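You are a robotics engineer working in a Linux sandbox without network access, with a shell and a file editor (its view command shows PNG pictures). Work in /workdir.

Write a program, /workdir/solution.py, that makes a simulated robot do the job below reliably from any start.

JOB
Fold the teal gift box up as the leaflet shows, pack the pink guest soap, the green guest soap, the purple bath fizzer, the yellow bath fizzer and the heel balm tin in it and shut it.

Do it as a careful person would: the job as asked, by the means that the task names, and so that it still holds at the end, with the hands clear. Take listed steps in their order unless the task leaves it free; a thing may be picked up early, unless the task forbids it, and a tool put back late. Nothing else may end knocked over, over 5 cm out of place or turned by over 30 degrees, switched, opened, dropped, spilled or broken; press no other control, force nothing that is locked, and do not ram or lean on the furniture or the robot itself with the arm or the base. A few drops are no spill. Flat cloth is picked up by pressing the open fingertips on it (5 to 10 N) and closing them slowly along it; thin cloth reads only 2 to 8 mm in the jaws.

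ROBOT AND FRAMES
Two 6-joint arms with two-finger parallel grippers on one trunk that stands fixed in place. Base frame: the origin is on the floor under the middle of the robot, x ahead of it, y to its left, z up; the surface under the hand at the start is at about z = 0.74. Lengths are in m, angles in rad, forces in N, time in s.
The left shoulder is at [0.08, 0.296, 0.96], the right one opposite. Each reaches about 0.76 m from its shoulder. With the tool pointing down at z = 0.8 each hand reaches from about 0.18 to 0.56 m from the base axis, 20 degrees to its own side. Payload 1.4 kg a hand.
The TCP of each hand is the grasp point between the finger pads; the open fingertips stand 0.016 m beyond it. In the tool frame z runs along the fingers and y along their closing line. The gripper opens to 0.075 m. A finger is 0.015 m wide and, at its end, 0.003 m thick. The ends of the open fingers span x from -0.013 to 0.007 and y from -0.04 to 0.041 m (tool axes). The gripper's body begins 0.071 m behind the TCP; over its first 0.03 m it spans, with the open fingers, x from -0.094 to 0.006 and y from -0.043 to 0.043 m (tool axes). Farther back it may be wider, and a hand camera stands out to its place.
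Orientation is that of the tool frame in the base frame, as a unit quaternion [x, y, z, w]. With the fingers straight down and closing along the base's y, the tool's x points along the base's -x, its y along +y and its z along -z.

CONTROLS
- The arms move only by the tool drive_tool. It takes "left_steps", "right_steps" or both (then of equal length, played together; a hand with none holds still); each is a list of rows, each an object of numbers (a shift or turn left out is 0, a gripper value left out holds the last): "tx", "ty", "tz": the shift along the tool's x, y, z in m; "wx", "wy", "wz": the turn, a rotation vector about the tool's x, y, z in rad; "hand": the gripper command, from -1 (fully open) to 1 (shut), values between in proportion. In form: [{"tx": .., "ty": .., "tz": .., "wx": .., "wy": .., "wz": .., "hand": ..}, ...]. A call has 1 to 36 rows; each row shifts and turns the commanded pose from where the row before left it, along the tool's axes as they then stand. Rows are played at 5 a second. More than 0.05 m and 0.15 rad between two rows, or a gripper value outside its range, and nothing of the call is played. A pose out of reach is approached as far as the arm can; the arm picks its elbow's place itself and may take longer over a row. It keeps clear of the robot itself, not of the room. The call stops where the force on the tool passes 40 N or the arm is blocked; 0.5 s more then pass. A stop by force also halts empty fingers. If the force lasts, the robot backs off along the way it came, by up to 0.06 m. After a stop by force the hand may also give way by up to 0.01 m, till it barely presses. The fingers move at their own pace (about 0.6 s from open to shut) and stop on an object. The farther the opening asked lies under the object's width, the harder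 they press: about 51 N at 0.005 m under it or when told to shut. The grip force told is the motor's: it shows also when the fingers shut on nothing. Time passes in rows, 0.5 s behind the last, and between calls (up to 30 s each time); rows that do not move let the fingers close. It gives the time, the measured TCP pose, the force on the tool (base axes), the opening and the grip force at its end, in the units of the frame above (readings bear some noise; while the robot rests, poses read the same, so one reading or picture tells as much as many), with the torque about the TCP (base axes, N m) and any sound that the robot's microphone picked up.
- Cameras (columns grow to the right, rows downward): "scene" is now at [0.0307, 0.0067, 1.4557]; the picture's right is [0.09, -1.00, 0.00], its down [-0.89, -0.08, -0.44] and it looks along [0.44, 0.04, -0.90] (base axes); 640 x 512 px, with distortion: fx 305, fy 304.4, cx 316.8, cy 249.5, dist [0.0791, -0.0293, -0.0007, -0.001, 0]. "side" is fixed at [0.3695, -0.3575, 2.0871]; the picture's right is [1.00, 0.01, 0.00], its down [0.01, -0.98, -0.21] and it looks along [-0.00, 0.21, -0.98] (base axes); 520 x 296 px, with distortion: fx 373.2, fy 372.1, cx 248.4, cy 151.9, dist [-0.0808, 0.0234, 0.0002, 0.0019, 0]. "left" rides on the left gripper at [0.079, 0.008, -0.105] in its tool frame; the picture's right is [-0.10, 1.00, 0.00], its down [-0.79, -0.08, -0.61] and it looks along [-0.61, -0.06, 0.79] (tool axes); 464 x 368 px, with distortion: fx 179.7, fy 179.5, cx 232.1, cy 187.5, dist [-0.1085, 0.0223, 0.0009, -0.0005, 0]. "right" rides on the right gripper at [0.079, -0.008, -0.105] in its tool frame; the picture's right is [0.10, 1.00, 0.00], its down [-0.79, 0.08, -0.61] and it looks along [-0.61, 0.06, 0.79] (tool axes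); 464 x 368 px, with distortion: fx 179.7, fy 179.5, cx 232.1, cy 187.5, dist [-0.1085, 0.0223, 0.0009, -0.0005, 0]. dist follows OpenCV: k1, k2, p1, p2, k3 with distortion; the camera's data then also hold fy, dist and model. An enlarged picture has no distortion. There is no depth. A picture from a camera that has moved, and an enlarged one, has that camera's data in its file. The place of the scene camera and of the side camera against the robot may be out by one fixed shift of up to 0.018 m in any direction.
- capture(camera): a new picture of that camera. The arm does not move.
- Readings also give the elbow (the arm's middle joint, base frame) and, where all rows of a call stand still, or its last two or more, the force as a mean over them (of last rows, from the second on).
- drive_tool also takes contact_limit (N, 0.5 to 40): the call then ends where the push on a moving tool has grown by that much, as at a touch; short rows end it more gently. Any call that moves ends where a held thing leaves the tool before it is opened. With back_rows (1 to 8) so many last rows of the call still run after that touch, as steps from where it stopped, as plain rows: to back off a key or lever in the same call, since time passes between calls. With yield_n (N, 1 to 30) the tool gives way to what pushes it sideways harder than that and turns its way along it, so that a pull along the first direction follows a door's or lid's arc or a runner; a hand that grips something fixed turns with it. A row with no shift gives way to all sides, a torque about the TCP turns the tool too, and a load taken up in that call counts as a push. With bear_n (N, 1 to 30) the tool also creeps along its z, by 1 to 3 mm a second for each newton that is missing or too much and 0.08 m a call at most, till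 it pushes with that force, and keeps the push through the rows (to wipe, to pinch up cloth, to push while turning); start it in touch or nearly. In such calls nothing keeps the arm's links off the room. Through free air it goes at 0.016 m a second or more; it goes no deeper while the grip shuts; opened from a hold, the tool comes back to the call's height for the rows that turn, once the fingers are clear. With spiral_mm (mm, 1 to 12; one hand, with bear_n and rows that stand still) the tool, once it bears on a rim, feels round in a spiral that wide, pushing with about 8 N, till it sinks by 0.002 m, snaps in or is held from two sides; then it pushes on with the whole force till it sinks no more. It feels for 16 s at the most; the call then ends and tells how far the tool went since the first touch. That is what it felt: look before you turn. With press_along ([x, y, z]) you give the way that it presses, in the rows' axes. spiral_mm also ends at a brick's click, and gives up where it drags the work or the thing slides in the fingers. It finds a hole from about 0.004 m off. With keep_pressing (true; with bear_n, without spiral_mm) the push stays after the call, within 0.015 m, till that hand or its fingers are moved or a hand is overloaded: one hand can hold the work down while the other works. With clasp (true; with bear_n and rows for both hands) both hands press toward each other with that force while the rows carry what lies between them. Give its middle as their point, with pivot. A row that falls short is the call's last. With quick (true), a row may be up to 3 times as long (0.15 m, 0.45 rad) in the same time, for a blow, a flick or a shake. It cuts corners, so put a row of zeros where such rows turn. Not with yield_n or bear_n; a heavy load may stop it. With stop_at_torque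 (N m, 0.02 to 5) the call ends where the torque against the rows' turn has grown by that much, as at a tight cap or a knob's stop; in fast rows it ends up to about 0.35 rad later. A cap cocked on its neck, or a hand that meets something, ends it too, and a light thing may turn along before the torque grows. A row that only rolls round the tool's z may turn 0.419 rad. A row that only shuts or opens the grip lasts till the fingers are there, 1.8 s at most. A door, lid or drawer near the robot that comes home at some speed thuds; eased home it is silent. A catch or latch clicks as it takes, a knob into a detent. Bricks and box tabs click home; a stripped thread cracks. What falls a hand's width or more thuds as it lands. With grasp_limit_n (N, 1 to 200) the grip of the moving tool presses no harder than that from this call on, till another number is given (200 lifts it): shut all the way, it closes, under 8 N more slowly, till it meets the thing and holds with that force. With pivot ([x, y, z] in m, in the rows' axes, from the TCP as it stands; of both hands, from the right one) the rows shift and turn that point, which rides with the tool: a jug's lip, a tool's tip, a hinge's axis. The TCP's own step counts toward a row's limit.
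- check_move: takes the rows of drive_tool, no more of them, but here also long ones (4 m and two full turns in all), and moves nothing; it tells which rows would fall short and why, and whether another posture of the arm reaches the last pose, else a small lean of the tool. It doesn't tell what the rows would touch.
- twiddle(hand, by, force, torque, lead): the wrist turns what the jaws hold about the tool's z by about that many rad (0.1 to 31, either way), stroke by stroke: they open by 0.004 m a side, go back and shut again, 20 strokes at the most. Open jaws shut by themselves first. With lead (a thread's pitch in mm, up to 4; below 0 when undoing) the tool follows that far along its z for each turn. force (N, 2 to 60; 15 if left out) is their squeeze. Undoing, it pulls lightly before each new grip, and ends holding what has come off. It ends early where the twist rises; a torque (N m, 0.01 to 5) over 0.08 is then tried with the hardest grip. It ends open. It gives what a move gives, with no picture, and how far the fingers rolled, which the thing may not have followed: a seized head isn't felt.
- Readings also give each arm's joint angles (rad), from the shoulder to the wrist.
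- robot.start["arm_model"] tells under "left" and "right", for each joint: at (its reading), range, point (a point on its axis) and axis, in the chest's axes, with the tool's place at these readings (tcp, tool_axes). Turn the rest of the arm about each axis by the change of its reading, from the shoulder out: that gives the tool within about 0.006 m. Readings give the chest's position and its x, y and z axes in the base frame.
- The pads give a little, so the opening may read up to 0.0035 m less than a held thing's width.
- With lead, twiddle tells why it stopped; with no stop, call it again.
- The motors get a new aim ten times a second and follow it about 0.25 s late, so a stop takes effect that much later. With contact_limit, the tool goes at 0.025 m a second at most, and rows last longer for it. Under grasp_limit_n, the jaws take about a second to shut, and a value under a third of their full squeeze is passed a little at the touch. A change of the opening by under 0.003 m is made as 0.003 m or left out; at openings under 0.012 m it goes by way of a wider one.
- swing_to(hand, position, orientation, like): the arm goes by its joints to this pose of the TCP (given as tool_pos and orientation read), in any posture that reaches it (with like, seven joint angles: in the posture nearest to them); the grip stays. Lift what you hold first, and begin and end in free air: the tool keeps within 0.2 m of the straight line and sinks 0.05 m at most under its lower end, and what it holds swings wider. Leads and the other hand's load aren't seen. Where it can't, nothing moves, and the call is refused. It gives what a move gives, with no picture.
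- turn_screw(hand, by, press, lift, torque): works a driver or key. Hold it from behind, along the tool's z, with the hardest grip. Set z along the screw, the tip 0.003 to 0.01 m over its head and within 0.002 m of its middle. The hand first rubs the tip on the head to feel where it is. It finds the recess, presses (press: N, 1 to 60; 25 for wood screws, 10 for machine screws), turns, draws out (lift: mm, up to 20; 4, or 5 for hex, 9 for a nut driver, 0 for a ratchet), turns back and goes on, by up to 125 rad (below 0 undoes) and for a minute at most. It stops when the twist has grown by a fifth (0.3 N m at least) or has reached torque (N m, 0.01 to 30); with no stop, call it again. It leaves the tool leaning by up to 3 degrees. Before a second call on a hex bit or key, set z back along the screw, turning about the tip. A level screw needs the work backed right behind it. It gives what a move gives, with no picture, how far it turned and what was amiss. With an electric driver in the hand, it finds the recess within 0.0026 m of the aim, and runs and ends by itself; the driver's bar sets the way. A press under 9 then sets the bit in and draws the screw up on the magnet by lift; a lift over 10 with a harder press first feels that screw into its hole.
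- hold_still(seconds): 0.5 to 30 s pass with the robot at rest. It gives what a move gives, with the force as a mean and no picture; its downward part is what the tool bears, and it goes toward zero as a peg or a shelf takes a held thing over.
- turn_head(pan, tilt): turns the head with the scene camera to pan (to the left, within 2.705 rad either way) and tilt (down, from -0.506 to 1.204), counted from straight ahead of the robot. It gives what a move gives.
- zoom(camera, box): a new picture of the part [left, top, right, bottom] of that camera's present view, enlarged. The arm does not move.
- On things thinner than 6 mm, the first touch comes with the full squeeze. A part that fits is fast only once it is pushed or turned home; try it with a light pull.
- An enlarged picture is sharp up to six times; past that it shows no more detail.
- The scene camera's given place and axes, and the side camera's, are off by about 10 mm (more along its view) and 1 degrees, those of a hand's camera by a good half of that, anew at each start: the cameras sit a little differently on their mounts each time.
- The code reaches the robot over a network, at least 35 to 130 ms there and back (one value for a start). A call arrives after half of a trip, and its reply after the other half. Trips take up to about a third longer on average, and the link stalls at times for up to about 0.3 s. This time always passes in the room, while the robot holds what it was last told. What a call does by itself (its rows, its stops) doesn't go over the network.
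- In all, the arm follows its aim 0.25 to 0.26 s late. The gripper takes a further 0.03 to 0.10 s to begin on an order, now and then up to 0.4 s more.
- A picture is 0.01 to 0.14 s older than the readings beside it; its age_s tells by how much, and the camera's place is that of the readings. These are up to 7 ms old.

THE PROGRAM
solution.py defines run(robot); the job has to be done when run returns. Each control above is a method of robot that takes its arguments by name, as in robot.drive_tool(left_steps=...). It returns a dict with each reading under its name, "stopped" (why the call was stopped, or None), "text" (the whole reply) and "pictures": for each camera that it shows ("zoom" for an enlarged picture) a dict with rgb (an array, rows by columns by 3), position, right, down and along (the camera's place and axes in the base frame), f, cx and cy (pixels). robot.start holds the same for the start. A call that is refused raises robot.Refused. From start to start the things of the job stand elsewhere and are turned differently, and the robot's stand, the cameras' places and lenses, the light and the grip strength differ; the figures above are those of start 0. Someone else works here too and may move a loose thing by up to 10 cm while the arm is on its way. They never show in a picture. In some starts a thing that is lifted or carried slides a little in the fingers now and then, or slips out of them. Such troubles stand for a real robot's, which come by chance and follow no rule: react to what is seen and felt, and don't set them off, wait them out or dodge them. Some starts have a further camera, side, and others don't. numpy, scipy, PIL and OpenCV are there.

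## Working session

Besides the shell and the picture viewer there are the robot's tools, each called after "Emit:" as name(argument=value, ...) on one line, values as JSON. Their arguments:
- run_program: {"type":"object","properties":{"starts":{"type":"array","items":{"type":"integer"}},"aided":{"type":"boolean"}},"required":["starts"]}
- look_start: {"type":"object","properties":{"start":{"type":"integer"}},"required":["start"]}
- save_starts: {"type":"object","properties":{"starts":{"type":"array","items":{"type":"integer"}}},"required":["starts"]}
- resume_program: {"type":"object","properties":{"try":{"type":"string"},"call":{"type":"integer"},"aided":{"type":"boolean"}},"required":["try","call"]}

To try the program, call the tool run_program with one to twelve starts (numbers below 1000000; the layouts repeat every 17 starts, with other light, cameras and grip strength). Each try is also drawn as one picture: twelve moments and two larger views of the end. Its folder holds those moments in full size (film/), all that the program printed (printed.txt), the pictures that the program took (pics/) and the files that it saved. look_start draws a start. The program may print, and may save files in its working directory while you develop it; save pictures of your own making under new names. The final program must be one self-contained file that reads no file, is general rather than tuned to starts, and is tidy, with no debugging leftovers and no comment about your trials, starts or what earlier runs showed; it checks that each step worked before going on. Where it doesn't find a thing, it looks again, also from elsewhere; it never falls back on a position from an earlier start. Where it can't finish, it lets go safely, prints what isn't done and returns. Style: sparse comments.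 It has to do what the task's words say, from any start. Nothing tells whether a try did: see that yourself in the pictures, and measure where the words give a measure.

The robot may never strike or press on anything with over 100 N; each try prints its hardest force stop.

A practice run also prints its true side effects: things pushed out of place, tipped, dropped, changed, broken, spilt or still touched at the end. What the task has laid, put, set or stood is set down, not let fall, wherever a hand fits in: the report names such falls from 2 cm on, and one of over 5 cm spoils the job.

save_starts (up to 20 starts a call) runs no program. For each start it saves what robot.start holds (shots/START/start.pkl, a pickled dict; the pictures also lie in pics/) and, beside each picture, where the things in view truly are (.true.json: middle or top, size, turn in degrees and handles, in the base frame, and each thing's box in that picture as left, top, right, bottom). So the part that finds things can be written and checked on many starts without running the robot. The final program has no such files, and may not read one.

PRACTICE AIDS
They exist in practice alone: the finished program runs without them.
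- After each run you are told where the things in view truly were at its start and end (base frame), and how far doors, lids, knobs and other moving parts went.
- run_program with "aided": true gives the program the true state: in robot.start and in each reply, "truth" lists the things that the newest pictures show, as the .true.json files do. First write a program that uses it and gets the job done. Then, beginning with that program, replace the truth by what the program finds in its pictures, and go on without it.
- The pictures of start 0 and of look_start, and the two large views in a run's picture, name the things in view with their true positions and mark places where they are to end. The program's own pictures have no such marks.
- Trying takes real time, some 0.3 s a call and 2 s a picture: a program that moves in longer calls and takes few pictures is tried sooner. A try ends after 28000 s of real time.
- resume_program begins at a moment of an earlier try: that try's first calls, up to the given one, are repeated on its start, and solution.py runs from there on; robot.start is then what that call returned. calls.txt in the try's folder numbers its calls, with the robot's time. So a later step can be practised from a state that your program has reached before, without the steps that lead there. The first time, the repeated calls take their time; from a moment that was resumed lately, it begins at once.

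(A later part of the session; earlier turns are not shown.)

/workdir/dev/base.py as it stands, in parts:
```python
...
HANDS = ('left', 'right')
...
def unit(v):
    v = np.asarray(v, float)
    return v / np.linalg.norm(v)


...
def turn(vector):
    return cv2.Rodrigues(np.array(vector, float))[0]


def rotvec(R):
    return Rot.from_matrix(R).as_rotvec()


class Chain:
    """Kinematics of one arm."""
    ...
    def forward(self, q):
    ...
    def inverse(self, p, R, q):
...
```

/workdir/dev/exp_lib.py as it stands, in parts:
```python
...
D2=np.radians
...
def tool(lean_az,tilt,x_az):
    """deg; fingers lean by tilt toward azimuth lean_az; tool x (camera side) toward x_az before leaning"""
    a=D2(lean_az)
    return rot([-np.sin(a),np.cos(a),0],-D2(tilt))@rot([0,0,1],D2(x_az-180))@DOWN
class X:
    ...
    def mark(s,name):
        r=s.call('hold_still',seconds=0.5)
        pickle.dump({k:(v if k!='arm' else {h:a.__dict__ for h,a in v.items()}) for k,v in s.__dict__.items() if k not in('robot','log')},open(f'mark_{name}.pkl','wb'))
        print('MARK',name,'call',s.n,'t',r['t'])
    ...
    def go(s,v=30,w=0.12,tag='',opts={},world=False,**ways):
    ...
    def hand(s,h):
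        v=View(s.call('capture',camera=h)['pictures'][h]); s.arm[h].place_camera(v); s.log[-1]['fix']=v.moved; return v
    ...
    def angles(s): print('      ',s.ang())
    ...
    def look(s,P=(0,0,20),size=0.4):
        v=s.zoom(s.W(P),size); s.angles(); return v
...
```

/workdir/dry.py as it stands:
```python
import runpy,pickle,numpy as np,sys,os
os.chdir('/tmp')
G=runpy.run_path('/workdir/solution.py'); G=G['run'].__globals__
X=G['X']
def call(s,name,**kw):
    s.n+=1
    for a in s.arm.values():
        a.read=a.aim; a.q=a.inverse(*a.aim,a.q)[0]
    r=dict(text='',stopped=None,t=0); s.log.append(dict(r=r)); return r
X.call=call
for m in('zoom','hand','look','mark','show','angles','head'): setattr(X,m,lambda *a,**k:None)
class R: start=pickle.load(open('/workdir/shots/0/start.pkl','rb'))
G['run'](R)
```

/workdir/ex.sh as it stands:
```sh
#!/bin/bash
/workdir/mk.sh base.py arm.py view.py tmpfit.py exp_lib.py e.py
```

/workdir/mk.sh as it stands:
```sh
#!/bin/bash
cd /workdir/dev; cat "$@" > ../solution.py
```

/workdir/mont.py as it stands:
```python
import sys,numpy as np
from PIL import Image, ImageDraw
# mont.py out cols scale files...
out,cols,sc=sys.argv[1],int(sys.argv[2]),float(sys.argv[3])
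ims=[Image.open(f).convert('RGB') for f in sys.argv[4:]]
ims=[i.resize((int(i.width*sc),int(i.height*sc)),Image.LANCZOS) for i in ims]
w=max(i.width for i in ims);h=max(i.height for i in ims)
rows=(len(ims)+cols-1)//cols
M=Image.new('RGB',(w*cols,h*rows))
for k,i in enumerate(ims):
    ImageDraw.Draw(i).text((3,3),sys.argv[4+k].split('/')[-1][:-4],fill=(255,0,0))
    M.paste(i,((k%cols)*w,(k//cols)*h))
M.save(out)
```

Emit:
resume_program(try="006_start0", call=34, aided=true)

```text
start 0: the program ran to its end; ended at 87 s after 19 calls; force stops 0; side effects: gift box is still touched; gift box left side is still touched; picture: runs/008_start0/film.png
truly, at the start (base frame, m): teal gift box middle [0.372, -0.137, 0.741], turned 171.0 degrees; pink guest soap middle [0.31, 0.22, 0.753], turned -87.0 degrees; teal gift box inside top [0.372, -0.139, 0.743], turned 171.0 degrees; green guest soap middle [0.392, 0.138, 0.753], turned -87.0 degrees; purple bath fizzer middle [0.31, 0.138, 0.753], turned -90.0 degrees; yellow bath fizzer middle [0.392, 0.22, 0.753], turned -90.0 degrees; heel balm tin middle [0.472, 0.18, 0.753], turned -90.0 degrees; teal gift box front wall middle [0.389, -0.031, 0.741], turned to -0.0 degrees (shut 90.0, open 0.0); teal gift box right side middle [0.256, -0.118, 0.741], turned to 0.0 degrees (shut 90.0, open 0.0); teal gift box right front ear middle [0.273, -0.012, 0.741], turned to -0.0 degrees (shut 90.0, open 0.0); teal gift box wall top middle [0.393, -0.003, 0.741], turned to -0.0 degrees (shut 90.0, open 0.0); teal gift box inner wall middle [0.398, 0.026, 0.741], turned to -0.0 degrees (shut 90.0, open 0.0); teal gift box back wall middle [0.355, -0.243, 0.741], turned to -0.0 degrees (shut 90.0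, open 0.0); teal gift box right back ear middle [0.239, -0.224, 0.741], turned to 0.0 degrees (shut 90.0, open 0.0); teal gift box left side middle [0.488, -0.156, 0.741], turned to 0.0 degrees (shut 90.0, open 0.0); teal gift box left front ear middle [0.504, -0.049, 0.741], turned to -0.0 degrees (shut 90.0, open 0.0)
truly, at the end (base frame, m): teal gift box middle [0.371, -0.137, 0.741], turned 171.0 degrees; pink guest soap middle [0.31, 0.22, 0.753], turned -87.0 degrees; teal gift box inside top [0.371, -0.139, 0.743], turned 171.0 degrees; green guest soap middle [0.392, 0.138, 0.753], turned -87.0 degrees; purple bath fizzer middle [0.31, 0.138, 0.753], turned -90.0 degrees; yellow bath fizzer middle [0.392, 0.22, 0.753], turned -90.0 degrees; heel balm tin middle [0.472, 0.18, 0.753], turned -90.0 degrees; teal gift box left side middle [0.487, -0.156, 0.746], turned to 9.7 degrees (shut 90.0, open 0.0); teal gift box left back ear middle [0.469, -0.261, 0.746], turned to 0.0 degrees (shut 90.0, open 0.0); teal gift box front wall middle [0.389, -0.031, 0.741], turned to 0.0 degrees (shut 90.0, open 0.0); teal gift box wall top middle [0.393, -0.003, 0.741], turned to -0.0 degrees (shut 90.0, open 0.0); teal gift box left front ear middle [0.504, -0.05, 0.746], turned to 0.0 degrees (shut 90.0, open 0.0); teal gift box back wall middle [0.354, -0.243, 0.741], turned to 0.0 degrees (shut 90.0, open 0.0); teal gift box right side middle [0.256, -0.118, 0.741], turned to 0.0 degrees (shut 90.0, open 0.0); teal gift box inner wall middle [0.398, 0.025, 0.741], turned to -0.0 degrees (shut 90.0, open 0.0); teal gift box right front ear middle [0.273, -0.012, 0.742], turned to 0.0 degrees (shut 90.0, open 0.0)
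truly, parts that move: teal gift box front wall turns from 90 (shut) to 0 (open) degrees: -0 at the start, -0 to -0 on the way, 0 at the end; teal gift box right side turns from 90 (shut) to 0 (open) degrees: 0 at the start, 0 to 0 on the way, 0 at the end; teal gift box right front ear turns from 90 (shut) to 0 (open) degrees: -0 at the start, -0 to -0 on the way, 0 at the end; teal gift box wall top turns from 90 (shut) to 0 (open) degrees: -0 at the start, -0 to -0 on the way, -0 at the end; teal gift box inner wall turns from 90 (shut) to 0 (open) degrees: -0 at the start, -0 to -0 on the way, -0 at the end; teal gift box back wall turns from 90 (shut) to 0 (open) degrees: -0 at the start, -0 to -0 on the way, 0 at the end; teal gift box right back ear turns from 90 (shut) to 0 (open) degrees: 0 at the start, 0 to 0 on the way, 0 at the end; teal gift box left side turns from 90 (shut) to 0 (open) degrees: 0 at the start, 0 to 9.7 on the way, 9.7 at the end
#35  l B=[20.8 20.5 10. ] err=[0.8 0.5 4. ] F=[-4.2  3.4  0.9] w=0.0 [372 -137 -9 t0]  
       [372 -137 -9 t0] 
#37  l B=[19.1 23.1  5. ] err=[-0.9  3.1 -0. ] F=[-1.2  1.5 16.4] w=0.0 [372 -137 -9 t0]  
#38  r B=[152.  -30.6  23.9] err=[ 0.  -0.6  3.9] F=[-3.7 -1.7  0.3] w=0.0 [372 -137 -9 t0]  
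#39  r B=[150.5 -31.9   2. ] err=[-1.5 -1.9  2. ] F=[-1.4 -0.7  3.9] w=0.0 [372 -137 -9 t0]  
#40  r B=[141.9 -29.    1.1] err=[-3.1  1.   1.1] F=[ 4.5 -1.4  3.3] w=0.0 [372 -137 -9 t0]  
#41 10 r B=[141.7 -29.3   2.6] err=[-2.5  0.7 -7.4] F=[-0.2 -3.8  0.7] w=0.0 [372 -137 -9 t0]  
#42 20 r B=[141.6 -29.    5.9] err=[ -0.3   1.  -12.9] F=[ 8.1 -0.2 -1.7] w=0.0 [372 -137 -9 t0] sideF=4 
#43 30 r B=[141.1 -29.   10.1] err=[  3.1   1.  -16.9] F=[ 7.3 -0.7 -2.7] w=0.0 [372 -137 -9 t0] sideF=8 
       [372 -137 -9 t0] sideF=8
#45 45 r B=[140.6 -29.3  11.2] err=[ 10.8   0.7 -26.6] F=[ 2.9 -2.9 -2.1] w=0.0 [372 -137 -9 t0] sideF=10 right hand out of reach, approached as far as the arm can: row 2 (row 2: the arm would meet the other arm; short by 0.004 m and 0.017 rad)
#46 60 r B=[140.7 -29.1  11.5] err=[ 24.2   0.9 -30.2] F=[ 6.6 -1.2 -3.8] w=0.0 [372 -137 -9 t0] sideF=10 right hand out of reach, approached as far as the arm can: row 1 (row 1: the arm would meet the other arm; short by 0.005 m and 0.017 rad)
#47 75 r B=[140.6 -29.1  11.5] err=[ 36.7   0.9 -30.1] F=[ 6.2 -0.6 -2. ] w=0.0 [372 -137 -9 t0] sideF=10 right hand out of reach, approached as far as the arm can: row 1 (row 1: the arm would meet the other arm; short by 0.006 m and 0.0 rad)
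#48 90 r B=[140.6 -29.1  11.5] err=[ 47.6   0.9 -31.5] F=[ 5.7 -0.8 -2.9] w=0.0 [372 -137 -9 t0] sideF=10 right hand out of reach, approached as far as the arm can: row 1 (row 1: the arm would meet the other arm; short by 0.005 m and 0.0 rad)
       [372 -137 -9 t0] sideF=10
#50  r B=[140.6 -29.1  11.5] err=[ -9.4   0.9 -38.5] F=[ 6.6 -0.6 -2.4] w=0.0 [372 -137 -9 t0] sideF=10 right hand out of reach, approached as far as the arm can: row 1 (row 1: the arm would meet the other arm; short by 0.01 m and 0.0 rad)
       [372 -137 -9 t0] sideF=10
       [372 -137 -9 t0] sideF=10
MARK a call 53 t 87.4
```

```bash
cd /workdir/runs/008_start0; python3 /workdir/mont.py /workdir/pics/m.png 2 1 $(ls pics/*zoom.png | tail -1) $(ls film/* | tail -1); python3 -c "
from PIL import Image; print(Image.open('film.png').size)"
```

```text
(1280, 1000)
```

View /workdir/pics/m.png

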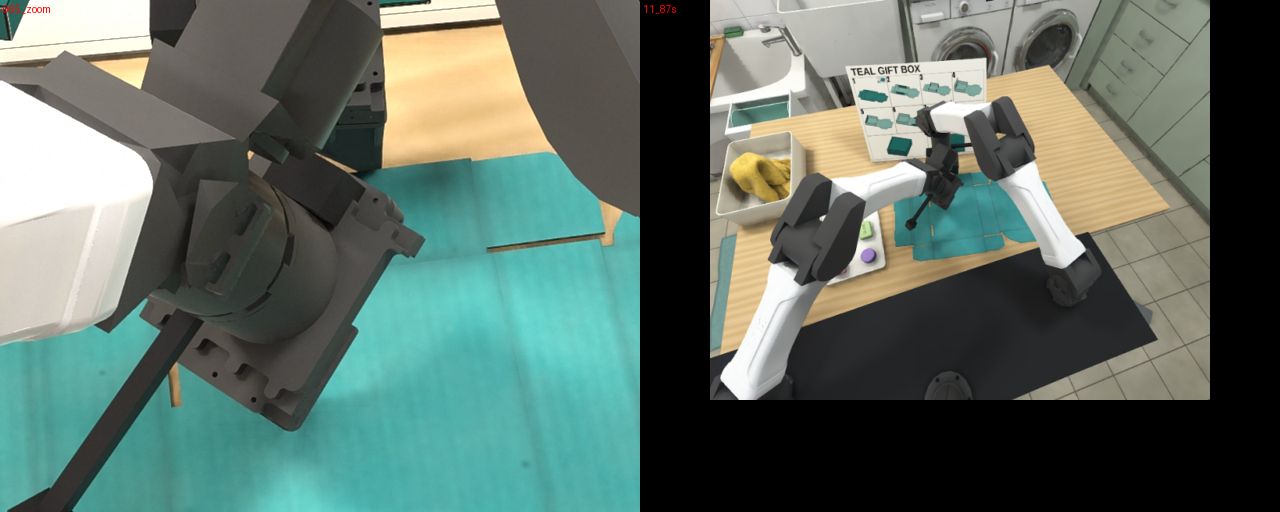

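```bash
cd /workdir
cat > dev/e.py <<'E'
RESUME='006_start0/mark_cal.pkl'
def main(x):
    RL=tool(-45,30,135)
    x.go(left=[([-40,55,40],RL,0),([-40,55,6],RL,0)])
    x.look([90,0,20],0.3)
    x.go(left=[([-40,55,5],RL,0,[0,0,-18])]*3,v=8)
    RR=tool(180,0,265)
    Y=-20
    x.go(right=[([150,Y,60],RR,0),([152,Y,20],RR,0)])
    x.go(right=[([152,Y,0],RR,0,[0,0,-1.5])]*3,v=8)
    x.go(right=[([145,Y,0],RR,0,[-6,0,-1.5])]*3,v=8)
    def at(a):
        c,s=np.cos(D2(a)),np.sin(D2(a)); f=np.interp(a,[20,45,60,90],[6,5,2,0]); r=np.interp(a,[45,75],[52,42])
        return ([93+r*c,Y,1+r*s],RR,0,[-f*c-2*s,0,-f*s+2*c])
    for a in (10,20,30,45,60,75,90):
        x.go(right=[at(a)]*2,v=5,tag=f'{a}')
    for amax in (90,110,130,150):
        if amax>90:
            x.go(right=[([140,Y,15],RR,0)]+[(at(a)[0],RR,0) for a in range(70,amax+1,10)]+[at(amax)]*2,v=5,tag=f'{amax}')
        x.go(right=[(at(a)[0],RR,0) for a in range(amax,80,-10)]+[([120,Y,25],RR,0),([150,Y,8],RR,0)],v=8,tag='released')
        x.call('hold_still',seconds=10); x.angles()
        x.hand('left')
    x.mark('a')
E
./ex.sh; python3 dry.py
```

```text
(no output)
```

Emit:
resume_program(try="006_start0", call=34, aided=true)

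```text
start 0: the program ran to its end; ended at 151 s after 29 calls; force stops 0; side effects: gift box is still touched; picture: runs/009_start0/film.png
truly, at the start (base frame, m): teal gift box middle [0.372, -0.137, 0.741], turned 171.0 degrees; pink guest soap middle [0.31, 0.22, 0.753], turned -87.0 degrees; teal gift box inside top [0.372, -0.139, 0.743], turned 171.0 degrees; green guest soap middle [0.392, 0.138, 0.753], turned -87.0 degrees; purple bath fizzer middle [0.31, 0.138, 0.753], turned -90.0 degrees; yellow bath fizzer middle [0.392, 0.22, 0.753], turned -90.0 degrees; heel balm tin middle [0.472, 0.18, 0.753], turned -90.0 degrees; teal gift box front wall middle [0.389, -0.031, 0.741], turned to -0.0 degrees (shut 90.0, open 0.0); teal gift box right side middle [0.256, -0.118, 0.741], turned to 0.0 degrees (shut 90.0, open 0.0); teal gift box right front ear middle [0.273, -0.012, 0.741], turned to -0.0 degrees (shut 90.0, open 0.0); teal gift box wall top middle [0.393, -0.003, 0.741], turned to -0.0 degrees (shut 90.0, open 0.0); teal gift box inner wall middle [0.398, 0.026, 0.741], turned to -0.0 degrees (shut 90.0, open 0.0); teal gift box back wall middle [0.355, -0.243, 0.741], turned to -0.0 degrees (shut 90.0, open 0.0); teal gift box right back ear middle [0.239, -0.224, 0.741], turned to 0.0 degrees (shut 90.0, open 0.0); teal gift box left side middle [0.488, -0.156, 0.741], turned to 0.0 degrees (shut 90.0, open 0.0); teal gift box left front ear middle [0.504, -0.049, 0.741], turned to -0.0 degrees (shut 90.0, open 0.0)
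truly, at the end (base frame, m): teal gift box middle [0.372, -0.138, 0.741], turned 171.0 degrees; pink guest soap middle [0.31, 0.22, 0.753], turned -87.0 degrees; teal gift box inside top [0.371, -0.14, 0.743], turned 171.0 degrees; green guest soap middle [0.392, 0.138, 0.753], turned -87.0 degrees; purple bath fizzer middle [0.31, 0.138, 0.753], turned -90.0 degrees; yellow bath fizzer middle [0.392, 0.22, 0.753], turned -90.0 degrees; teal gift box left side middle [0.487, -0.157, 0.741], turned to -0.0 degrees (shut 90.0, open 0.0); teal gift box front wall middle [0.389, -0.032, 0.742], turned to 0.0 degrees (shut 90.0, open 0.0); teal gift box wall top middle [0.394, -0.004, 0.742], turned to -0.0 degrees (shut 90.0, open 0.0); teal gift box right front ear middle [0.274, -0.013, 0.742], turned to 0.0 degrees (shut 90.0, open 0.0); teal gift box right side middle [0.256, -0.119, 0.741], turned to 0.0 degrees (shut 90.0, open 0.0); teal gift box left back ear middle [0.47, -0.263, 0.742], turned to 0.0 degrees (shut 90.0, open 0.0); teal gift box inner wall middle [0.399, 0.024, 0.742], turned to -0.0 degrees (shut 90.0, open 0.0); teal gift box left front ear middle [0.505, -0.051, 0.742], turned to 0.0 degrees (shut 90.0, open 0.0); teal gift box back wall middle [0.354, -0.244, 0.741], turned to 0.0 degrees (shut 90.0, open 0.0); teal gift box right back ear middle [0.239, -0.224, 0.742], turned to 0.0 degrees (shut 90.0, open 0.0)
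truly, parts that move: teal gift box front wall turns from 90 (shut) to 0 (open) degrees: -0 at the start, -0 to -0 on the way, 0 at the end; teal gift box right side turns from 90 (shut) to 0 (open) degrees: 0 at the start, 0 to 0 on the way, 0 at the end; teal gift box right front ear turns from 90 (shut) to 0 (open) degrees: -0 at the start, -0 to -0 on the way, 0 at the end; teal gift box wall top turns from 90 (shut) to 0 (open) degrees: -0 at the start, -0 to -0 on the way, -0 at the end; teal gift box inner wall turns from 90 (shut) to 0 (open) degrees: -0 at the start, -0 to -0 on the way, -0 at the end; teal gift box back wall turns from 90 (shut) to 0 (open) degrees: -0 at the start, -0 to -0 on the way, 0 at the end; teal gift box right back ear turns from 90 (shut) to 0 (open) degrees: 0 at the start, 0 to 0 on the way, 0 at the end; teal gift box left side turns from 90 (shut) to 0 (open) degrees: 0 at the start, 0 to 10.3 on the way, -0 at the end
#35  l B=[-37.8  55.9   9.6] err=[2.2 0.9 3.6] F=[ 1.  -1.6 -0.6] w=0.0 [372 -137 -9 t0]  
       [372 -137 -9 t0] 
#37  l B=[-40.8  57.5   5.3] err=[-0.8  2.5  0.3] F=[-2.9  3.1 21.4] w=0.0 [372 -137 -9 t0]  
#38  r B=[152.3 -20.7  24.6] err=[ 0.3 -0.7  4.6] F=[-0.5  0.1  0.4] w=0.0 [372 -137 -9 t0]  
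#39  r B=[149.5 -21.9   1.8] err=[-2.5 -1.9  1.8] F=[-2.6 -1.3  3. ] w=0.0 [372 -137 -9 t0]  
#40  r B=[143.5 -20.1   1.2] err=[-1.5 -0.1  1.2] F=[5.7 0.6 3.2] w=0.0 [372 -137 -9 t0]  
#41 10 r B=[142.4 -20.3   2.8] err=[-1.8 -0.3 -7.2] F=[-1.1 -2.9  0.6] w=0.0 [372 -137 -9 t0] sideF=1 
#42 20 r B=[141.5 -19.9   9. ] err=[-0.4  0.1 -9.8] F=[ 4.  -1.5 -1.9] w=0.0 [372 -137 -9 t0] sideF=7 
#43 30 r B=[141.  -19.9  12.1] err=[  3.    0.1 -14.9] F=[ 8.9  0.1 -1.8] w=0.0 [372 -137 -9 t0] sideF=10 
#44 45 r B=[104.1 -25.6  19.6] err=[-26.7  -5.8 -18.2] F=[ 1.2  1.4 -0.8] w=0.0 [371 -137 -9 t0]  
#45 60 r B=[ 99.3 -22.7  32.1] err=[-17.2  -2.7  -9.6] F=[ 1.   0.4 -0.6] w=0.0 [371 -137 -9 t0]  
#46 75 r B=[ 90.1 -22.5  33.6] err=[-13.8  -2.5  -8. ] F=[ 1.1  1.1 -0.1] w=0.0 [371 -137 -9 t0]  
#47 90 r B=[ 80.9 -22.7  36.1] err=[-12.1  -2.7  -6.9] F=[1.9 2.1 0.2] w=0.0 [371 -137 -9 t0]  
#48 released r B=[150.4 -18.   10.1] err=[0.6 1.  2.1] F=[-3.9 -1.4  0.2] w=0.0 [371 -138 -9 t0]  
       [371 -138 -9 t0] 
#51 110 r B=[ 66.7 -23.2  33.2] err=[-12.   -3.2  -7.3] F=[-0.4 -0.6 -0.6] w=0.0 [371 -138 -9 t0]  
#52 released r B=[150.2 -17.9   9.1] err=[0.2 2.1 1.1] F=[-3.8 -1.7 -0.6] w=0.0 [371 -138 -9 t0]  
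       [371 -138 -9 t0] 
#55 130 r B=[ 56.7 -22.9  27.4] err=[-8.4 -2.7 -5.8] F=[0.2 0.  0.1] w=0.0 [372 -138 -9 t0]  
#56 released r B=[150.5 -18.1   9.2] err=[0.5 1.9 1.2] F=[-3.6 -1.2  0.4] w=0.0 [372 -138 -9 t0]  
       [372 -138 -9 t0] 
#59 150 r B=[ 50.9 -21.   18.8] err=[-5.7 -1.  -3.2] F=[ 0.3 -1.2 -0.1] w=0.0 [372 -138 -9 t0]  
#60 released r B=[151.3 -18.6   9.4] err=[1.3 1.4 1.4] F=[-2.3 -1.  -0.5] w=0.0 [372 -138 -9 t0]  
       [372 -138 -9 t0] 
MARK a call 63 t 151.3
```

```bash
cd /workdir; cat > dev/e.py <<'E'
RESUME='006_start0/mark_cal.pkl'
def main(x):
    RL=tool(-55,25,135); RR=tool(0,0,200)
    x.go(left=[([0,100,40],RL,0),([0,100,6],RL,0)],right=[([0,-200,40],RR,0),([0,-200,5],RR,0)])
    x.look([-50,0,20],0.3)
    x.go(left=[([0,100,5],RL,0,[0,0,-5])]*3+[([70,110,5],RL,0,[2,0,-5])],right=[([0,-200,3],RR,0,[0,0,-5])]*3+[([70,-190,3],RR,0,[2,0,-5])],v=8)
    x.go(left=[([0,100,5],RL,0),([0,100,40],RL,0)],right=[([0,-200,3],RR,0),([0,-200,60],RR,0)],v=10)
    RL=tool(-70,30,100)
    x.go(left=[([40,65,40],RL,0),([40,65,6],RL,0)])
    x.go(left=[([40,65,5],RL,0,[0,0,-18])]*3,v=8)
    x.mark('b')
    RR=tool(0,30,265)
    Y=-20
    x.go(right=[([-150,Y,60],RR,0),([-152,Y,20],RR,0)])
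    x.go(right=[([-152,Y,1],RR,0,[0,0,-1.])]*3,v=8)
    x.go(right=[([-145,Y,1],RR,0,[6,0,-1.])]*3,v=8)
    x.look([-110,0,20],0.25)
    def at(a):
        c,s=np.cos(D2(a)),np.sin(D2(a)); f=np.interp(a,[20,45,60,90],[6,4,2,0]); r=np.interp(a,[45,75],[52,42])
        return ([-93-r*c,Y,2+r*s],RR,0,[f+2*s,0,2*c])
    for a in (5,10,15,20,30,45,60,75,90):
        x.go(right=[at(a)]*3,v=5,tag=f'{a}')
        if a in (20,45): x.hand('right')
    for amax in (90,110,130,150):
        if amax>90:
            x.go(right=[([-140,Y,15],RR,0)]+[(at(a)[0],RR,0) for a in range(70,amax+1,10)]+[at(amax)]*2,v=5,tag=f'{amax}')
        x.go(right=[(at(a)[0],RR,0) for a in range(amax,80,-10)]+[([-120,Y,25],RR,0),([-150,Y,8],RR,0)],v=8,tag='released')
        x.call('hold_still',seconds=10); x.angles()
        x.look([-90,0,20],0.3)
    x.mark('a')
E
./ex.sh; python3 dry.py
```

```text
(no output)
```

Emit:
resume_program(try="006_start0", call=34, aided=true)

```text
start 0: the program ran to its end; ended at 163 s after 38 calls; force stops 0; side effects: gift box is still touched; picture: runs/010_start0/film.png
truly, at the start (base frame, m): teal gift box middle [0.372, -0.137, 0.741], turned 171.0 degrees; pink guest soap middle [0.31, 0.22, 0.753], turned -87.0 degrees; teal gift box inside top [0.372, -0.139, 0.743], turned 171.0 degrees; green guest soap middle [0.392, 0.138, 0.753], turned -87.0 degrees; purple bath fizzer middle [0.31, 0.138, 0.753], turned -90.0 degrees; yellow bath fizzer middle [0.392, 0.22, 0.753], turned -90.0 degrees; heel balm tin middle [0.472, 0.18, 0.753], turned -90.0 degrees; teal gift box front wall middle [0.389, -0.031, 0.741], turned to -0.0 degrees (shut 90.0, open 0.0); teal gift box right side middle [0.256, -0.118, 0.741], turned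 to 0.0 degrees (shut 90.0, open 0.0); teal gift box right front ear middle [0.273, -0.012, 0.741], turned to -0.0 degrees (shut 90.0, open 0.0); teal gift box wall top middle [0.393, -0.003, 0.741], turned to -0.0 degrees (shut 90.0, open 0.0); teal gift box inner wall middle [0.398, 0.026, 0.741], turned to -0.0 degrees (shut 90.0, open 0.0); teal gift box back wall middle [0.355, -0.243, 0.741], turned to -0.0 degrees (shut 90.0, open 0.0); teal gift box right back ear middle [0.239, -0.224, 0.741], turned to 0.0 degrees (shut 90.0, open 0.0); teal gift box left side middle [0.488, -0.156, 0.741], turned to 0.0 degrees (shut 90.0, open 0.0); teal gift box left front ear middle [0.504, -0.049, 0.741], turned to -0.0 degrees (shut 90.0, open 0.0)
truly, at the end (base frame, m): teal gift box middle [0.422, -0.143, 0.741], turned 169.0 degrees; pink guest soap middle [0.31, 0.22, 0.753], turned -87.0 degrees; teal gift box inside top [0.422, -0.145, 0.743], turned 169.0 degrees; green guest soap middle [0.392, 0.138, 0.753], turned -87.0 degrees; purple bath fizzer middle [0.31, 0.138, 0.753], turned -90.0 degrees; yellow bath fizzer middle [0.392, 0.22, 0.753], turned -90.0 degrees; heel balm tin middle [0.472, 0.18, 0.753], turned -90.0 degrees; teal gift box right side middle [0.307, -0.121, 0.742], turned to 0.0 degrees (shut 90.0, open 0.0); teal gift box front wall middle [0.442, -0.038, 0.741], turned to 0.0 degrees (shut 90.0, open 0.0); teal gift box wall top middle [0.448, -0.009, 0.742], turned to 0.0 degrees (shut 90.0, open 0.0); teal gift box left front ear middle [0.557, -0.059, 0.742], turned to 0.0 degrees (shut 90.0, open 0.0); teal gift box right back ear middle [0.288, -0.226, 0.742], turned to -0.0 degrees (shut 90.0, open 0.0); teal gift box inner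 wall middle [0.453, 0.019, 0.742], turned to -0.0 degrees (shut 90.0, open 0.0); teal gift box left side middle [0.538, -0.165, 0.742], turned to 0.0 degrees (shut 90.0, open 0.0); teal gift box right front ear middle [0.327, -0.016, 0.742], turned to 0.0 degrees (shut 90.0, open 0.0); teal gift box back wall middle [0.403, -0.248, 0.741], turned to -0.0 degrees (shut 90.0, open 0.0)
truly, parts that move: teal gift box front wall turns from 90 (shut) to 0 (open) degrees: -0 at the start, -0 to -0 on the way, 0 at the end; teal gift box right side turns from 90 (shut) to 0 (open) degrees: 0 at the start, 0 to 0 on the way, 0 at the end; teal gift box right front ear turns from 90 (shut) to 0 (open) degrees: -0 at the start, -0 to -0 on the way, 0 at the end; teal gift box wall top turns from 90 (shut) to 0 (open) degrees: -0 at the start, -0 to -0 on the way, 0 at the end; teal gift box inner wall turns from 90 (shut) to 0 (open) degrees: -0 at the start, -0 to -0 on the way, -0 at the end; teal gift box back wall turns from 90 (shut) to 0 (open) degrees: -0 at the start, -0 to -0 on the way, -0 at the end; teal gift box right back ear turns from 90 (shut) to 0 (open) degrees: 0 at the start, 0 to 0 on the way, -0 at the end; teal gift box left side turns from 90 (shut) to 0 (open) degrees: 0 at the start, 0 to 0 on the way, 0 at the end
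 -11 t0]  
#39  l B=[41.5 64.9 10.3] err=[ 1.5 -0.1  4.3] F=[-2.3  2.3  1.3] w=0.0 [422 -142 -11 t0]  
#40  l B=[38.7 67.4  3.7] err=[-1.3  2.4 -1.3] F=[-1.6  1.2 19.7] w=0.0 [422 -142 -11 t0]  
MARK b call 41 t 70.2
#42  r B=[-153.6  -19.5   19.3] err=[-1.6  0.5 -0.7] F=[ 0.  -0.6  2.3] w=0.0 [422 -142 -11 t0]  
#43  r B=[-153.1  -19.5   10. ] err=[-1.1  0.5  9. ] F=[-0.8 -0.8  1. ] w=0.0 [422 -142 -11 t0]  right hand out of reach, approached as far as the arm can: row 2 (row 2: the arm would meet the robot's body; short by 0.004 m and 0.0 rad)
#44  r B=[-131.4  -19.4    8.8] err=[13.8 -0.4  7.8] F=[-0.6 -0.5  1.4] w=0.0 [422 -143 -11 t0]  
       [422 -143 -11 t0] 
#46 5 r B=[-125.6  -18.3   16.7] err=[19.2  1.7 10.2] F=[ 0.1 -1.4 -0.6] w=0.0 [422 -143 -11 t0]  
#47 10 r B=[-124.7  -17.5   21.6] err=[19.5  2.5 10.5] F=[-0.  -0.2 -1.4] w=0.0 [422 -143 -11 t0]  
#48 15 r B=[-122.9  -18.7   26.8] err=[20.3  1.3 11.3] F=[-0.6 -0.1 -1.8] w=0.0 [422 -143 -11 t0]  
#49 20 r B=[-121.9  -18.6   32.3] err=[20.   1.4 12.5] F=[-0.3 -0.3 -1.5] w=0.0 [422 -143 -11 t0]  
#51 30 r B=[-118.4  -17.5   39.8] err=[19.7  2.5 11.8] F=[-0.7  0.4 -2.2] w=0.0 [422 -143 -11 t0]  
#52 45 r B=[-111.9  -18.6   49. ] err=[17.9  1.4 10.2] F=[-0.6 -0.5 -1.3] w=0.0 [422 -143 -11 t0]  
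#54 60 r B=[-104.2  -19.4   49.7] err=[12.3  0.6  7. ] F=[-0.5  1.  -1.1] w=0.0 [422 -143 -11 t0]  
#55 75 r B=[-94.5 -19.7  49.2] err=[9.4 0.3 6.7] F=[-1.2 -1.4  0.5] w=0.0 [422 -143 -11 t0]  
#56 90 r B=[-86.1 -19.4  47.6] err=[6.9 0.6 3.6] F=[-1.2 -1.   0.6] w=0.0 [422 -143 -11 t0]  
#57 released r B=[-148.2  -19.6    8.3] err=[1.8 0.4 0.3] F=[-1.6  1.3  0.6] w=0.0 [422 -143 -11 t0]  
       [422 -143 -11 t0] 
       [422 -143 -11 t0] 
#60 110 r B=[-75.3 -18.4  43.5] err=[3.3 1.6 2. ] F=[ 0.   0.  -0.2] w=0.0 [422 -143 -11 t0]  
#61 released r B=[-148.9  -20.4    8.3] err=[ 1.1 -0.4  0.3] F=[-0.2  0.8  1.2] w=0.0 [422 -143 -11 t0]  
       [422 -143 -11 t0] 
       [422 -143 -11 t0] 
#64 130 r B=[-63.9 -21.7  34. ] err=[ 2.1 -1.7 -0.2] F=[-0.7 -0.7  0.1] w=0.0 [422 -143 -11 t0]  
#65 released r B=[-148.4  -19.9    8.2] err=[1.6 0.1 0.2] F=[ 1.  -1.8  0.6] w=0.0 [422 -143 -11 t0]  
       [422 -143 -11 t0] 
       [422 -143 -11 t0] 
#68 150 r B=[-55.2 -19.9  22.2] err=[ 1.4  0.1 -0.8] F=[-0.1 -0.4  0.6] w=0.0 [422 -143 -11 t0]  
#69 released r B=[-147.2  -19.8    9. ] err=[2.8 0.2 1. ] F=[-0.5 -0.5  0.8] w=0.0 [422 -143 -11 t0]  
       [422 -143 -11 t0] 
       [422 -143 -11 t0] 
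MARK a call 72 t 162.8
```

```bash
cd /workdir
cat > dev/e.py <<'E'
RESUME='006_start0/mark_cal.pkl'
def row(a,b): return dict(zip(('tx','ty','tz','wx','wy','wz'),map(float,np.r_[a[1].T@(b[0]-a[0]),rotvec(a[1].T@b[1])])))
def main(x):
    x.go(world=True,left=[([0.38,0.2,0.85],tool(-30,10,160),0)],right=[([0.38,-0.38,0.85],tool(0,10,180),0)])
    rng=np.random.default_rng(0); out=[]
    def ok(h,poses):
        a=x.arm[h]; q=a.q; p0=a.aim
        for p1 in poses:
            for t in np.linspace(0.25,1,4):
                q,m=a.inverse(p0[0]+(p1[0]-p0[0])*t,p0[1]@turn(rotvec(p0[1].T@p1[1])*t),q)
                if m>1e-3 or min((q-a.lo).min(),(a.hi-q).min())<0.04: return False
            p0=p1
        return True
    t0=time.time()
    while len(out)<120:
        R=tool(rng.uniform(-100,100),rng.uniform(0,55),rng.uniform(90,310)); P=np.array([0.42,rng.uniform(-0.35,0.0),rng.uniform(0.755,0.83)])
        Q=P-[rng.uniform(0.2,0.24),0,0]
        if not ok('right',[(P,R),(Q,R)]): continue
        r=x.robot.check_move(right_steps=[row(x.arm['right'].aim,(P,R)),row((P,R),(Q,R))])
        out.append(('body',(P,Q,R),r['text']))
    print(r,time.time()-t0)
    while len(out)<480:
        RL=tool(rng.uniform(-130,30),rng.uniform(0,55),rng.uniform(20,240)); PL=np.array([rng.uniform(0.33,0.5),rng.uniform(-0.12,0.05),rng.uniform(0.755,0.85)])
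        R=tool(rng.uniform(-60,200),rng.uniform(0,55),rng.uniform(90,310)); Q=PL+[rng.uniform(-0.14,0.14),0,0]; Q[2]=rng.uniform(0.755,0.85); P=Q-[0,0.28,0]
        if Q[0]<0.32 or not ok('right',[(P,R),(Q,R)]) or not ok('left',[(PL,RL)]): continue
        r=x.robot.check_move(right_steps=[row(x.arm['right'].aim,(P,R)),row((P,R),(Q,R))],left_steps=[row(x.arm['left'].aim,(PL,RL)),{'tx':0}])
        out.append(('arm',(P,Q,R,PL,RL),r['text']))
    print(r,time.time()-t0)
    pickle.dump(out,open('guard.pkl','wb'))
E
./ex.sh
```

```text
(no output)
```

Emit:
resume_program(try="006_start0", call=34, aided=true)

```text
start 0: the program ran to its end; ended at 86 s after 481 calls; force stops 0; side effects: none; picture: runs/011_start0/film.png
truly, at the start (base frame, m): teal gift box middle [0.372, -0.137, 0.741], turned 171.0 degrees; pink guest soap middle [0.31, 0.22, 0.753], turned -87.0 degrees; teal gift box inside top [0.372, -0.139, 0.743], turned 171.0 degrees; green guest soap middle [0.392, 0.138, 0.753], turned -87.0 degrees; purple bath fizzer middle [0.31, 0.138, 0.753], turned -90.0 degrees; yellow bath fizzer middle [0.392, 0.22, 0.753], turned -90.0 degrees; heel balm tin middle [0.472, 0.18, 0.753], turned -90.0 degrees; teal gift box front wall middle [0.389, -0.031, 0.741], turned to -0.0 degrees (shut 90.0, open 0.0); teal gift box right side middle [0.256, -0.118, 0.741], turned to 0.0 degrees (shut 90.0, open 0.0); teal gift box right front ear middle [0.273, -0.012, 0.741], turned to -0.0 degrees (shut 90.0, open 0.0); teal gift box wall top middle [0.393, -0.003, 0.741], turned to -0.0 degrees (shut 90.0, open 0.0); teal gift box inner wall middle [0.398, 0.026, 0.741], turned to -0.0 degrees (shut 90.0, open 0.0); teal gift box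 back wall middle [0.355, -0.243, 0.741], turned to -0.0 degrees (shut 90.0, open 0.0); teal gift box right back ear middle [0.239, -0.224, 0.741], turned to 0.0 degrees (shut 90.0, open 0.0); teal gift box left side middle [0.488, -0.156, 0.741], turned to 0.0 degrees (shut 90.0, open 0.0); teal gift box left front ear middle [0.504, -0.049, 0.741], turned to -0.0 degrees (shut 90.0, open 0.0)
truly, at the end (base frame, m): teal gift box middle [0.372, -0.137, 0.741], turned 171.0 degrees; pink guest soap middle [0.31, 0.22, 0.753], turned -87.0 degrees; teal gift box inside top [0.372, -0.139, 0.743], turned 171.0 degrees; green guest soap middle [0.392, 0.138, 0.753], turned -87.0 degrees; purple bath fizzer middle [0.31, 0.138, 0.753], turned -90.0 degrees; yellow bath fizzer middle [0.392, 0.22, 0.753], turned -90.0 degrees; heel balm tin middle [0.472, 0.18, 0.753], turned -90.0 degrees; soap tray middle [0.39, 0.18, 0.745], turned -90.0 degrees; teal gift box lid middle [0.339, -0.344, 0.741], turned to 0.0 degrees (shut 90.0, open 0.0); teal gift box left lid wing middle [0.443, -0.364, 0.741], turned to 0.0 degrees (shut 90.0, open 0.0); teal gift box lid flap middle [0.323, -0.44, 0.741], turned to 0.0 degrees (shut 90.0, open 0.0); teal gift box back wall middle [0.355, -0.243, 0.741], turned to -0.0 degrees (shut 90.0, open 0.0); teal gift box left back ear middle [0.47, -0.261, 0.741], turned to 0.0 degrees (shut 90.0, open 0.0); teal gift box right lid wing middle [0.233, -0.33, 0.741], turned to 0.0 degrees (shut 90.0, open 0.0); teal gift box inner wall middle [0.398, 0.026, 0.741], turned to -0.0 degrees (shut 90.0, open 0.0); teal gift box wall top middle [0.393, -0.003, 0.741], turned to -0.0 degrees (shut 90.0, open 0.0)
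truly, parts that move: teal gift box front wall turns from 90 (shut) to 0 (open) degrees: -0 at the start, -0 to -0 on the way, -0 at the end; teal gift box right side turns from 90 (shut) to 0 (open) degrees: 0 at the start, 0 to 0 on the way, 0 at the end; teal gift box right front ear turns from 90 (shut) to 0 (open) degrees: -0 at the start, -0 to -0 on the way, -0 at the end; teal gift box wall top turns from 90 (shut) to 0 (open) degrees: -0 at the start, -0 to -0 on the way, -0 at the end; teal gift box inner wall turns from 90 (shut) to 0 (open) degrees: -0 at the start, -0 to -0 on the way, -0 at the end; teal gift box back wall turns from 90 (shut) to 0 (open) degrees: -0 at the start, -0 to -0 on the way, -0 at the end; teal gift box right back ear turns from 90 (shut) to 0 (open) degrees: 0 at the start, 0 to 0 on the way, 0 at the end; teal gift box left side turns from 90 (shut) to 0 (open) degrees: 0 at the start, 0 to 0 on the way, 0 at the end
0.743], 'size': [0.156, 0.126], 'yaw': 171.0}, {'name': 'green guest soap', 'centre': [0.392, 0.138, 0.753], 'size': [0.036, 0.054, 0.019], 'yaw': -87.0, 'tilt': 0, 'foot_top_z': [0.744, 0.763]}, {'name': 'purple bath fizzer', 'centre': [0.31, 0.138, 0.753], 'size': [0.04, 0.04, 0.019], 'yaw': -90.0, 'tilt': 0, 'foot_top_z': [0.744, 0.763]}, {'name': 'yellow bath fizzer', 'centre': [0.392, 0.22, 0.753], 'size': [0.04, 0.04, 0.019], 'yaw': -90.0, 'tilt': 0, 'foot_top_z': [0.744, 0.763]}, {'name': 'heel balm tin', 'centre': [0.472, 0.18, 0.753], 'size': [0.042, 0.042, 0.018], 'yaw': -90.0, 'tilt': 0, 'foot_top_z': [0.744, 0.762]}, {'name': 'soap tray', 'centre': [0.39, 0.18, 0.745], 'size': [0.17, 0.25, 0.011], 'yaw': -90.0, 'tilt': 0, 'foot_top_z': [0.74, 0.751]}, {'name': 'teal gift box lid', 'centre': [0.339, -0.344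, 0.741], 'moves': 'turns', 'axis': [-0.99, 0.16, 0.0], 'pivot': [0.351, -0.268, 0.741], 'now': 0.0, 'shut_open': [90.0, 0.0]}, {'name': 'teal gift box left lid wing', 'centre': [0.443, -0.364, 0.741], 'handles': [[0.457, -0.378, 0.741]], 'moves': 'turns', 'axis': [-0.16, -0.99, 0.0], 'pivot': [0.425, -0.357, 0.741], 'now': 0.0, 'shut_open': [90.0, 0.0]}, {'name': 'teal gift box lid flap', 'centre': [0.323, -0.44, 0.741], 'handles': [[0.321, -0.454, 0.741]], 'moves': 'turns', 'axis': [-0.99, 0.16, 0.0], 'pivot': [0.327, -0.419, 0.741], 'now': 0.0, 'shut_open': [90.0, 0.0]}, {'name': 'teal gift box back wall', 'centre': [0.355, -0.243, 0.741], 'moves': 'turns', 'axis': [-0.99, 0.16, 0.0], 'pivot': [0.359, -0.218, 0.741], 'now': -0.0, 'shut_open': [90.0, 0.0]}, {'name': 'teal gift box left back ear', 'centre': [0.47, -0.261, 0.741], 'handles': [[0.457, -0.281, 0.741]], 'moves': 'turns', 'axis': [-0.99, 0.16, 0.0], 'pivot': [0.476, -0.233, 0.741], 'now': 0.0, 'shut_open': [90.0, 0.0]}, {'name': 'teal gift box right lid wing', 'centre': [0.233, -0.33, 0.741], 'handles': [[0.216, -0.339, 0.741]], 'moves': 'turns', 'axis': [0.16, 0.99, 0.0], 'pivot': [0.253, -0.33, 0.741], 'now': 0.0, 'shut_open': [90.0, 0.0]}, {'name': 'teal gift box inner wall', 'centre': [0.398, 0.026, 0.741], 'handles': [[0.401, 0.042, 0.741]], 'moves': 'turns', 'axis': [0.99, -0.16, 0.0], 'pivot': [0.394, 0.001, 0.741], 'now': -0.0, 'shut_open': [90.0, 0.0]}, {'name': 'teal gift box wall top', 'centre': [0.393, -0.003, 0.741], 'moves': 'turns', 'axis': [0.99, -0.16, 0.0], 'pivot': [0.393, -0.006, 0.741], 'now': -0.0, 'shut_open': [90.0, 0.0]}], 'pictures': {}} 69.53919315338135
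```

```bash
cd /workdir; python3 - <<'E'
import pickle,re,collections
o=pickle.load(open('runs/011_start0/guard.pkl','rb'))
c=collections.Counter(re.sub(r'-?\d+\.\d+','#',t)[:260] for k,_,t in o)
for t,n in c.most_common(7): print(n,repr(t))
print(o[-1][2])
E
```

```text
246 'right hand would fall short: row 2 (row 2: the arm would meet the other arm; short by # m and # rad; another posture of the arm reaches the last pose)'
151 'every row is in reach'
57 "right hand would fall short: row 2 (row 2: the arm would meet the robot's body; short by # m and # rad; no clear posture reaches the last pose from here; it does with the tool turned by [#, #, #] rad about the base axes)"
12 "right hand would fall short: row 2 (row 2: the arm would meet the robot's body; short by # m and # rad; no clear posture reaches the last pose from here)"
12 'right hand would fall short: row 2 (row 2: the arm would meet the other arm; short by # m and # rad; no clear posture reaches the last pose from here; it does with the tool turned by [#, #, #] rad about the base axes)'
1 'right hand would fall short: row 1, 2 (row 1: the arm would meet the other arm; short by # m and # rad; no clear posture reaches the last pose from here; it does with the tool turned by [#, #, #] rad about the base axes)'
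1 'left hand would fall short: row 1, 2 (row 1: the arm would meet the other arm; short by # m and # rad; another posture of the arm reaches the last pose)\nright hand would fall short: row 2 (row 2: the arm would meet the other arm; short by # m and # rad; no cle'
right hand would fall short: row 2 (row 2: the arm would meet the other arm; short by 0.101 m and 0.0 rad; another posture of the arm reaches the last pose)
```

```bash
cd /workdir; cat > dev/guardfit.py <<'E'
import runpy,pickle,sys,re
import numpy as np
from scipy.optimize import least_squares
exec(open('dev/base.py').read())
np.set_printoptions(suppress=True,linewidth=200,precision=1)
s=pickle.load(open('shots/0/start.pkl','rb')); ch={h:Chain(s['arm_model'][h],np.array(s['chest position'])) for h in HANDS}
def frames(h,p,R):
    q,m=ch[h].inverse(p,R,ch[h].at); t,R,P,A=ch[h].forward(q)
    e=np.sign(A[4]@(P[4]-P[3]))*A[4]; z=unit(np.cross(e,A[3])); z*=np.sign(z@(P[4]-P[3]))
    f=unit(P[2]-P[3])
    return [(t,R@np.diag([1,1 if h=='left' else -1,1])),(P[3],np.c_[e,A[3],z]),(P[3],np.c_[f,A[3],np.cross(f,A[3])])]
S=np.array([[0,1,0,11,6],[0,-6,0,-10,12],[0,-14,0,-35,20],[0,-20,0,-60,26],[0,-65,0,-62,26],[0,-15,28,-83,20],[0,-15,-28,-83,20],[0,-73,28,-83,20],[0,-73,-28,-83,20],[0,-44,0,-115,32],[0,-44,0,-160,33],[0,85,8,-112,17],[0,40,4,-112,8],
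 [1,60,0,70,36],[1,50,0,35,30],[1,0,0,0,42],[2,60,0,0,40],[2,120,0,0,40]],float)
o=pickle.load(open('runs/011_start0/guard.pkl','rb')); D={'body':[],'arm':[]}
for k,v,t in o:
    if 'row 1' in t: continue
    m=re.search(r'short by (\S+) m',t); P,Q,R=v[:3]
    p=Q+unit(P-Q)*(float(m.group(1))-0.002 if m else 0)
    D[k].append((frames('right',p,R),frames('left',*v[3:]) if k=='arm' else None,bool(m)))
idx=S[:,0].astype(int)
def pack(F): return np.array([[f[i][0] for i in idx] for f in F]),np.array([[f[i][1] for i in idx] for f in F])
B=pack([d[0] for d in D['body']]); AR=pack([d[0] for d in D['arm']]); AL=pack([d[1] for d in D['arm']])
hb=np.array([d[2] for d in D['body']]); ha=np.array([d[2] for d in D['arm']])
def res(x,ret=False):
    T=S[:,1:]+x[4:].reshape(-1,4); c=lambda F:F[0]*1000+np.einsum('nkij,kj->nki',F[1],T[:,:3]); r=T[:,3]
    C=c(B); db=(np.hypot(np.maximum(C[...,0]-x[0],0),np.maximum(C[...,2]-x[1],0))-r).min(1)-x[2]
    da=(np.linalg.norm(c(AR)[:,:,None]-c(AL)[:,None],axis=3)-r[:,None]-r).min((1,2))-x[3]
    db=np.where(hb,db,np.minimum(db,0)); da=np.where(ha,da,np.minimum(da,0))
    if ret: return db,da
    return np.r_[db/2,da/2,x[4:]/8,(x[0]-170)/5,(x[1]-860)/30]
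x=least_squares(res,np.r_[170,860,10,20,np.zeros(S.shape[0]*4)],loss='soft_l1').x
print(x[:4]); print(np.round(np.c_[S[:,0],S[:,1:]+x[4:].reshape(-1,4)]).astype(int).tolist())
for d in res(x,True): print(np.percentile(d,[0,1,5,25,75,95,99,100]))
E
python3 dev/guardfit.py
```

```text
[146.3 848.4   8.4 -17.5]
[[0, 2, -2, 10, 3], [0, 20, -4, -13, 19], [0, -13, -7, -37, 13], [0, -22, 2, -56, 16], [0, -88, -7, -46, 16], [0, -7, 38, -71, 17], [0, -6, -38, -73, 13], [0, -70, 38, -103, 17], [0, -81, -31, -80, 22], [0, -42, -10, -132, 30], [0, -45, -4, -170, 39], [0, 89, 8, -118, 22], [0, 41, 0, -107, 11], [1, 71, 1, 80, 40], [1, 68, 2, 55, 40], [1, 5, 1, 5, 57], [2, 47, -2, 0, 40], [2, 123, -11, -4, 32]]
[ -9.   -5.8  -2.4  -0.6   0.3   3.7  32.2 181.1]
[ -8.6  -7.6  -4.7  -1.    0.9   6.3  14.6 170.6]
```

```bash
cd /workdir; sed -i 's#x\[4:\]/8#x[4:]/2.5#' dev/guardfit.py; python3 dev/guardfit.py
```

```text
[147.5 847.9   7.6 -19.3]
[[0, 2, -1, 11, 6], [0, 19, -1, -11, 18], [0, -14, 0, -36, 15], [0, -23, 0, -56, 17], [0, -90, -5, -45, 16], [0, -15, 40, -74, 18], [0, -8, -36, -72, 15], [0, -60, 33, -83, 19], [0, -83, -30, -80, 22], [0, -43, -10, -130, 31], [0, -46, -2, -169, 42], [0, 87, 7, -117, 23], [0, 40, 1, -103, 10], [1, 69, 1, 77, 43], [1, 51, 1, 36, 37], [1, 2, 2, 5, 58], [2, 59, 0, -1, 36], [2, 118, -1, -3, 35]]
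[ -7.1  -5.3  -2.9  -0.7   0.6   3.1  33.1 180.8]
[-10.2  -8.7  -5.2  -1.2   1.1   8.   14.7 172.6]
```

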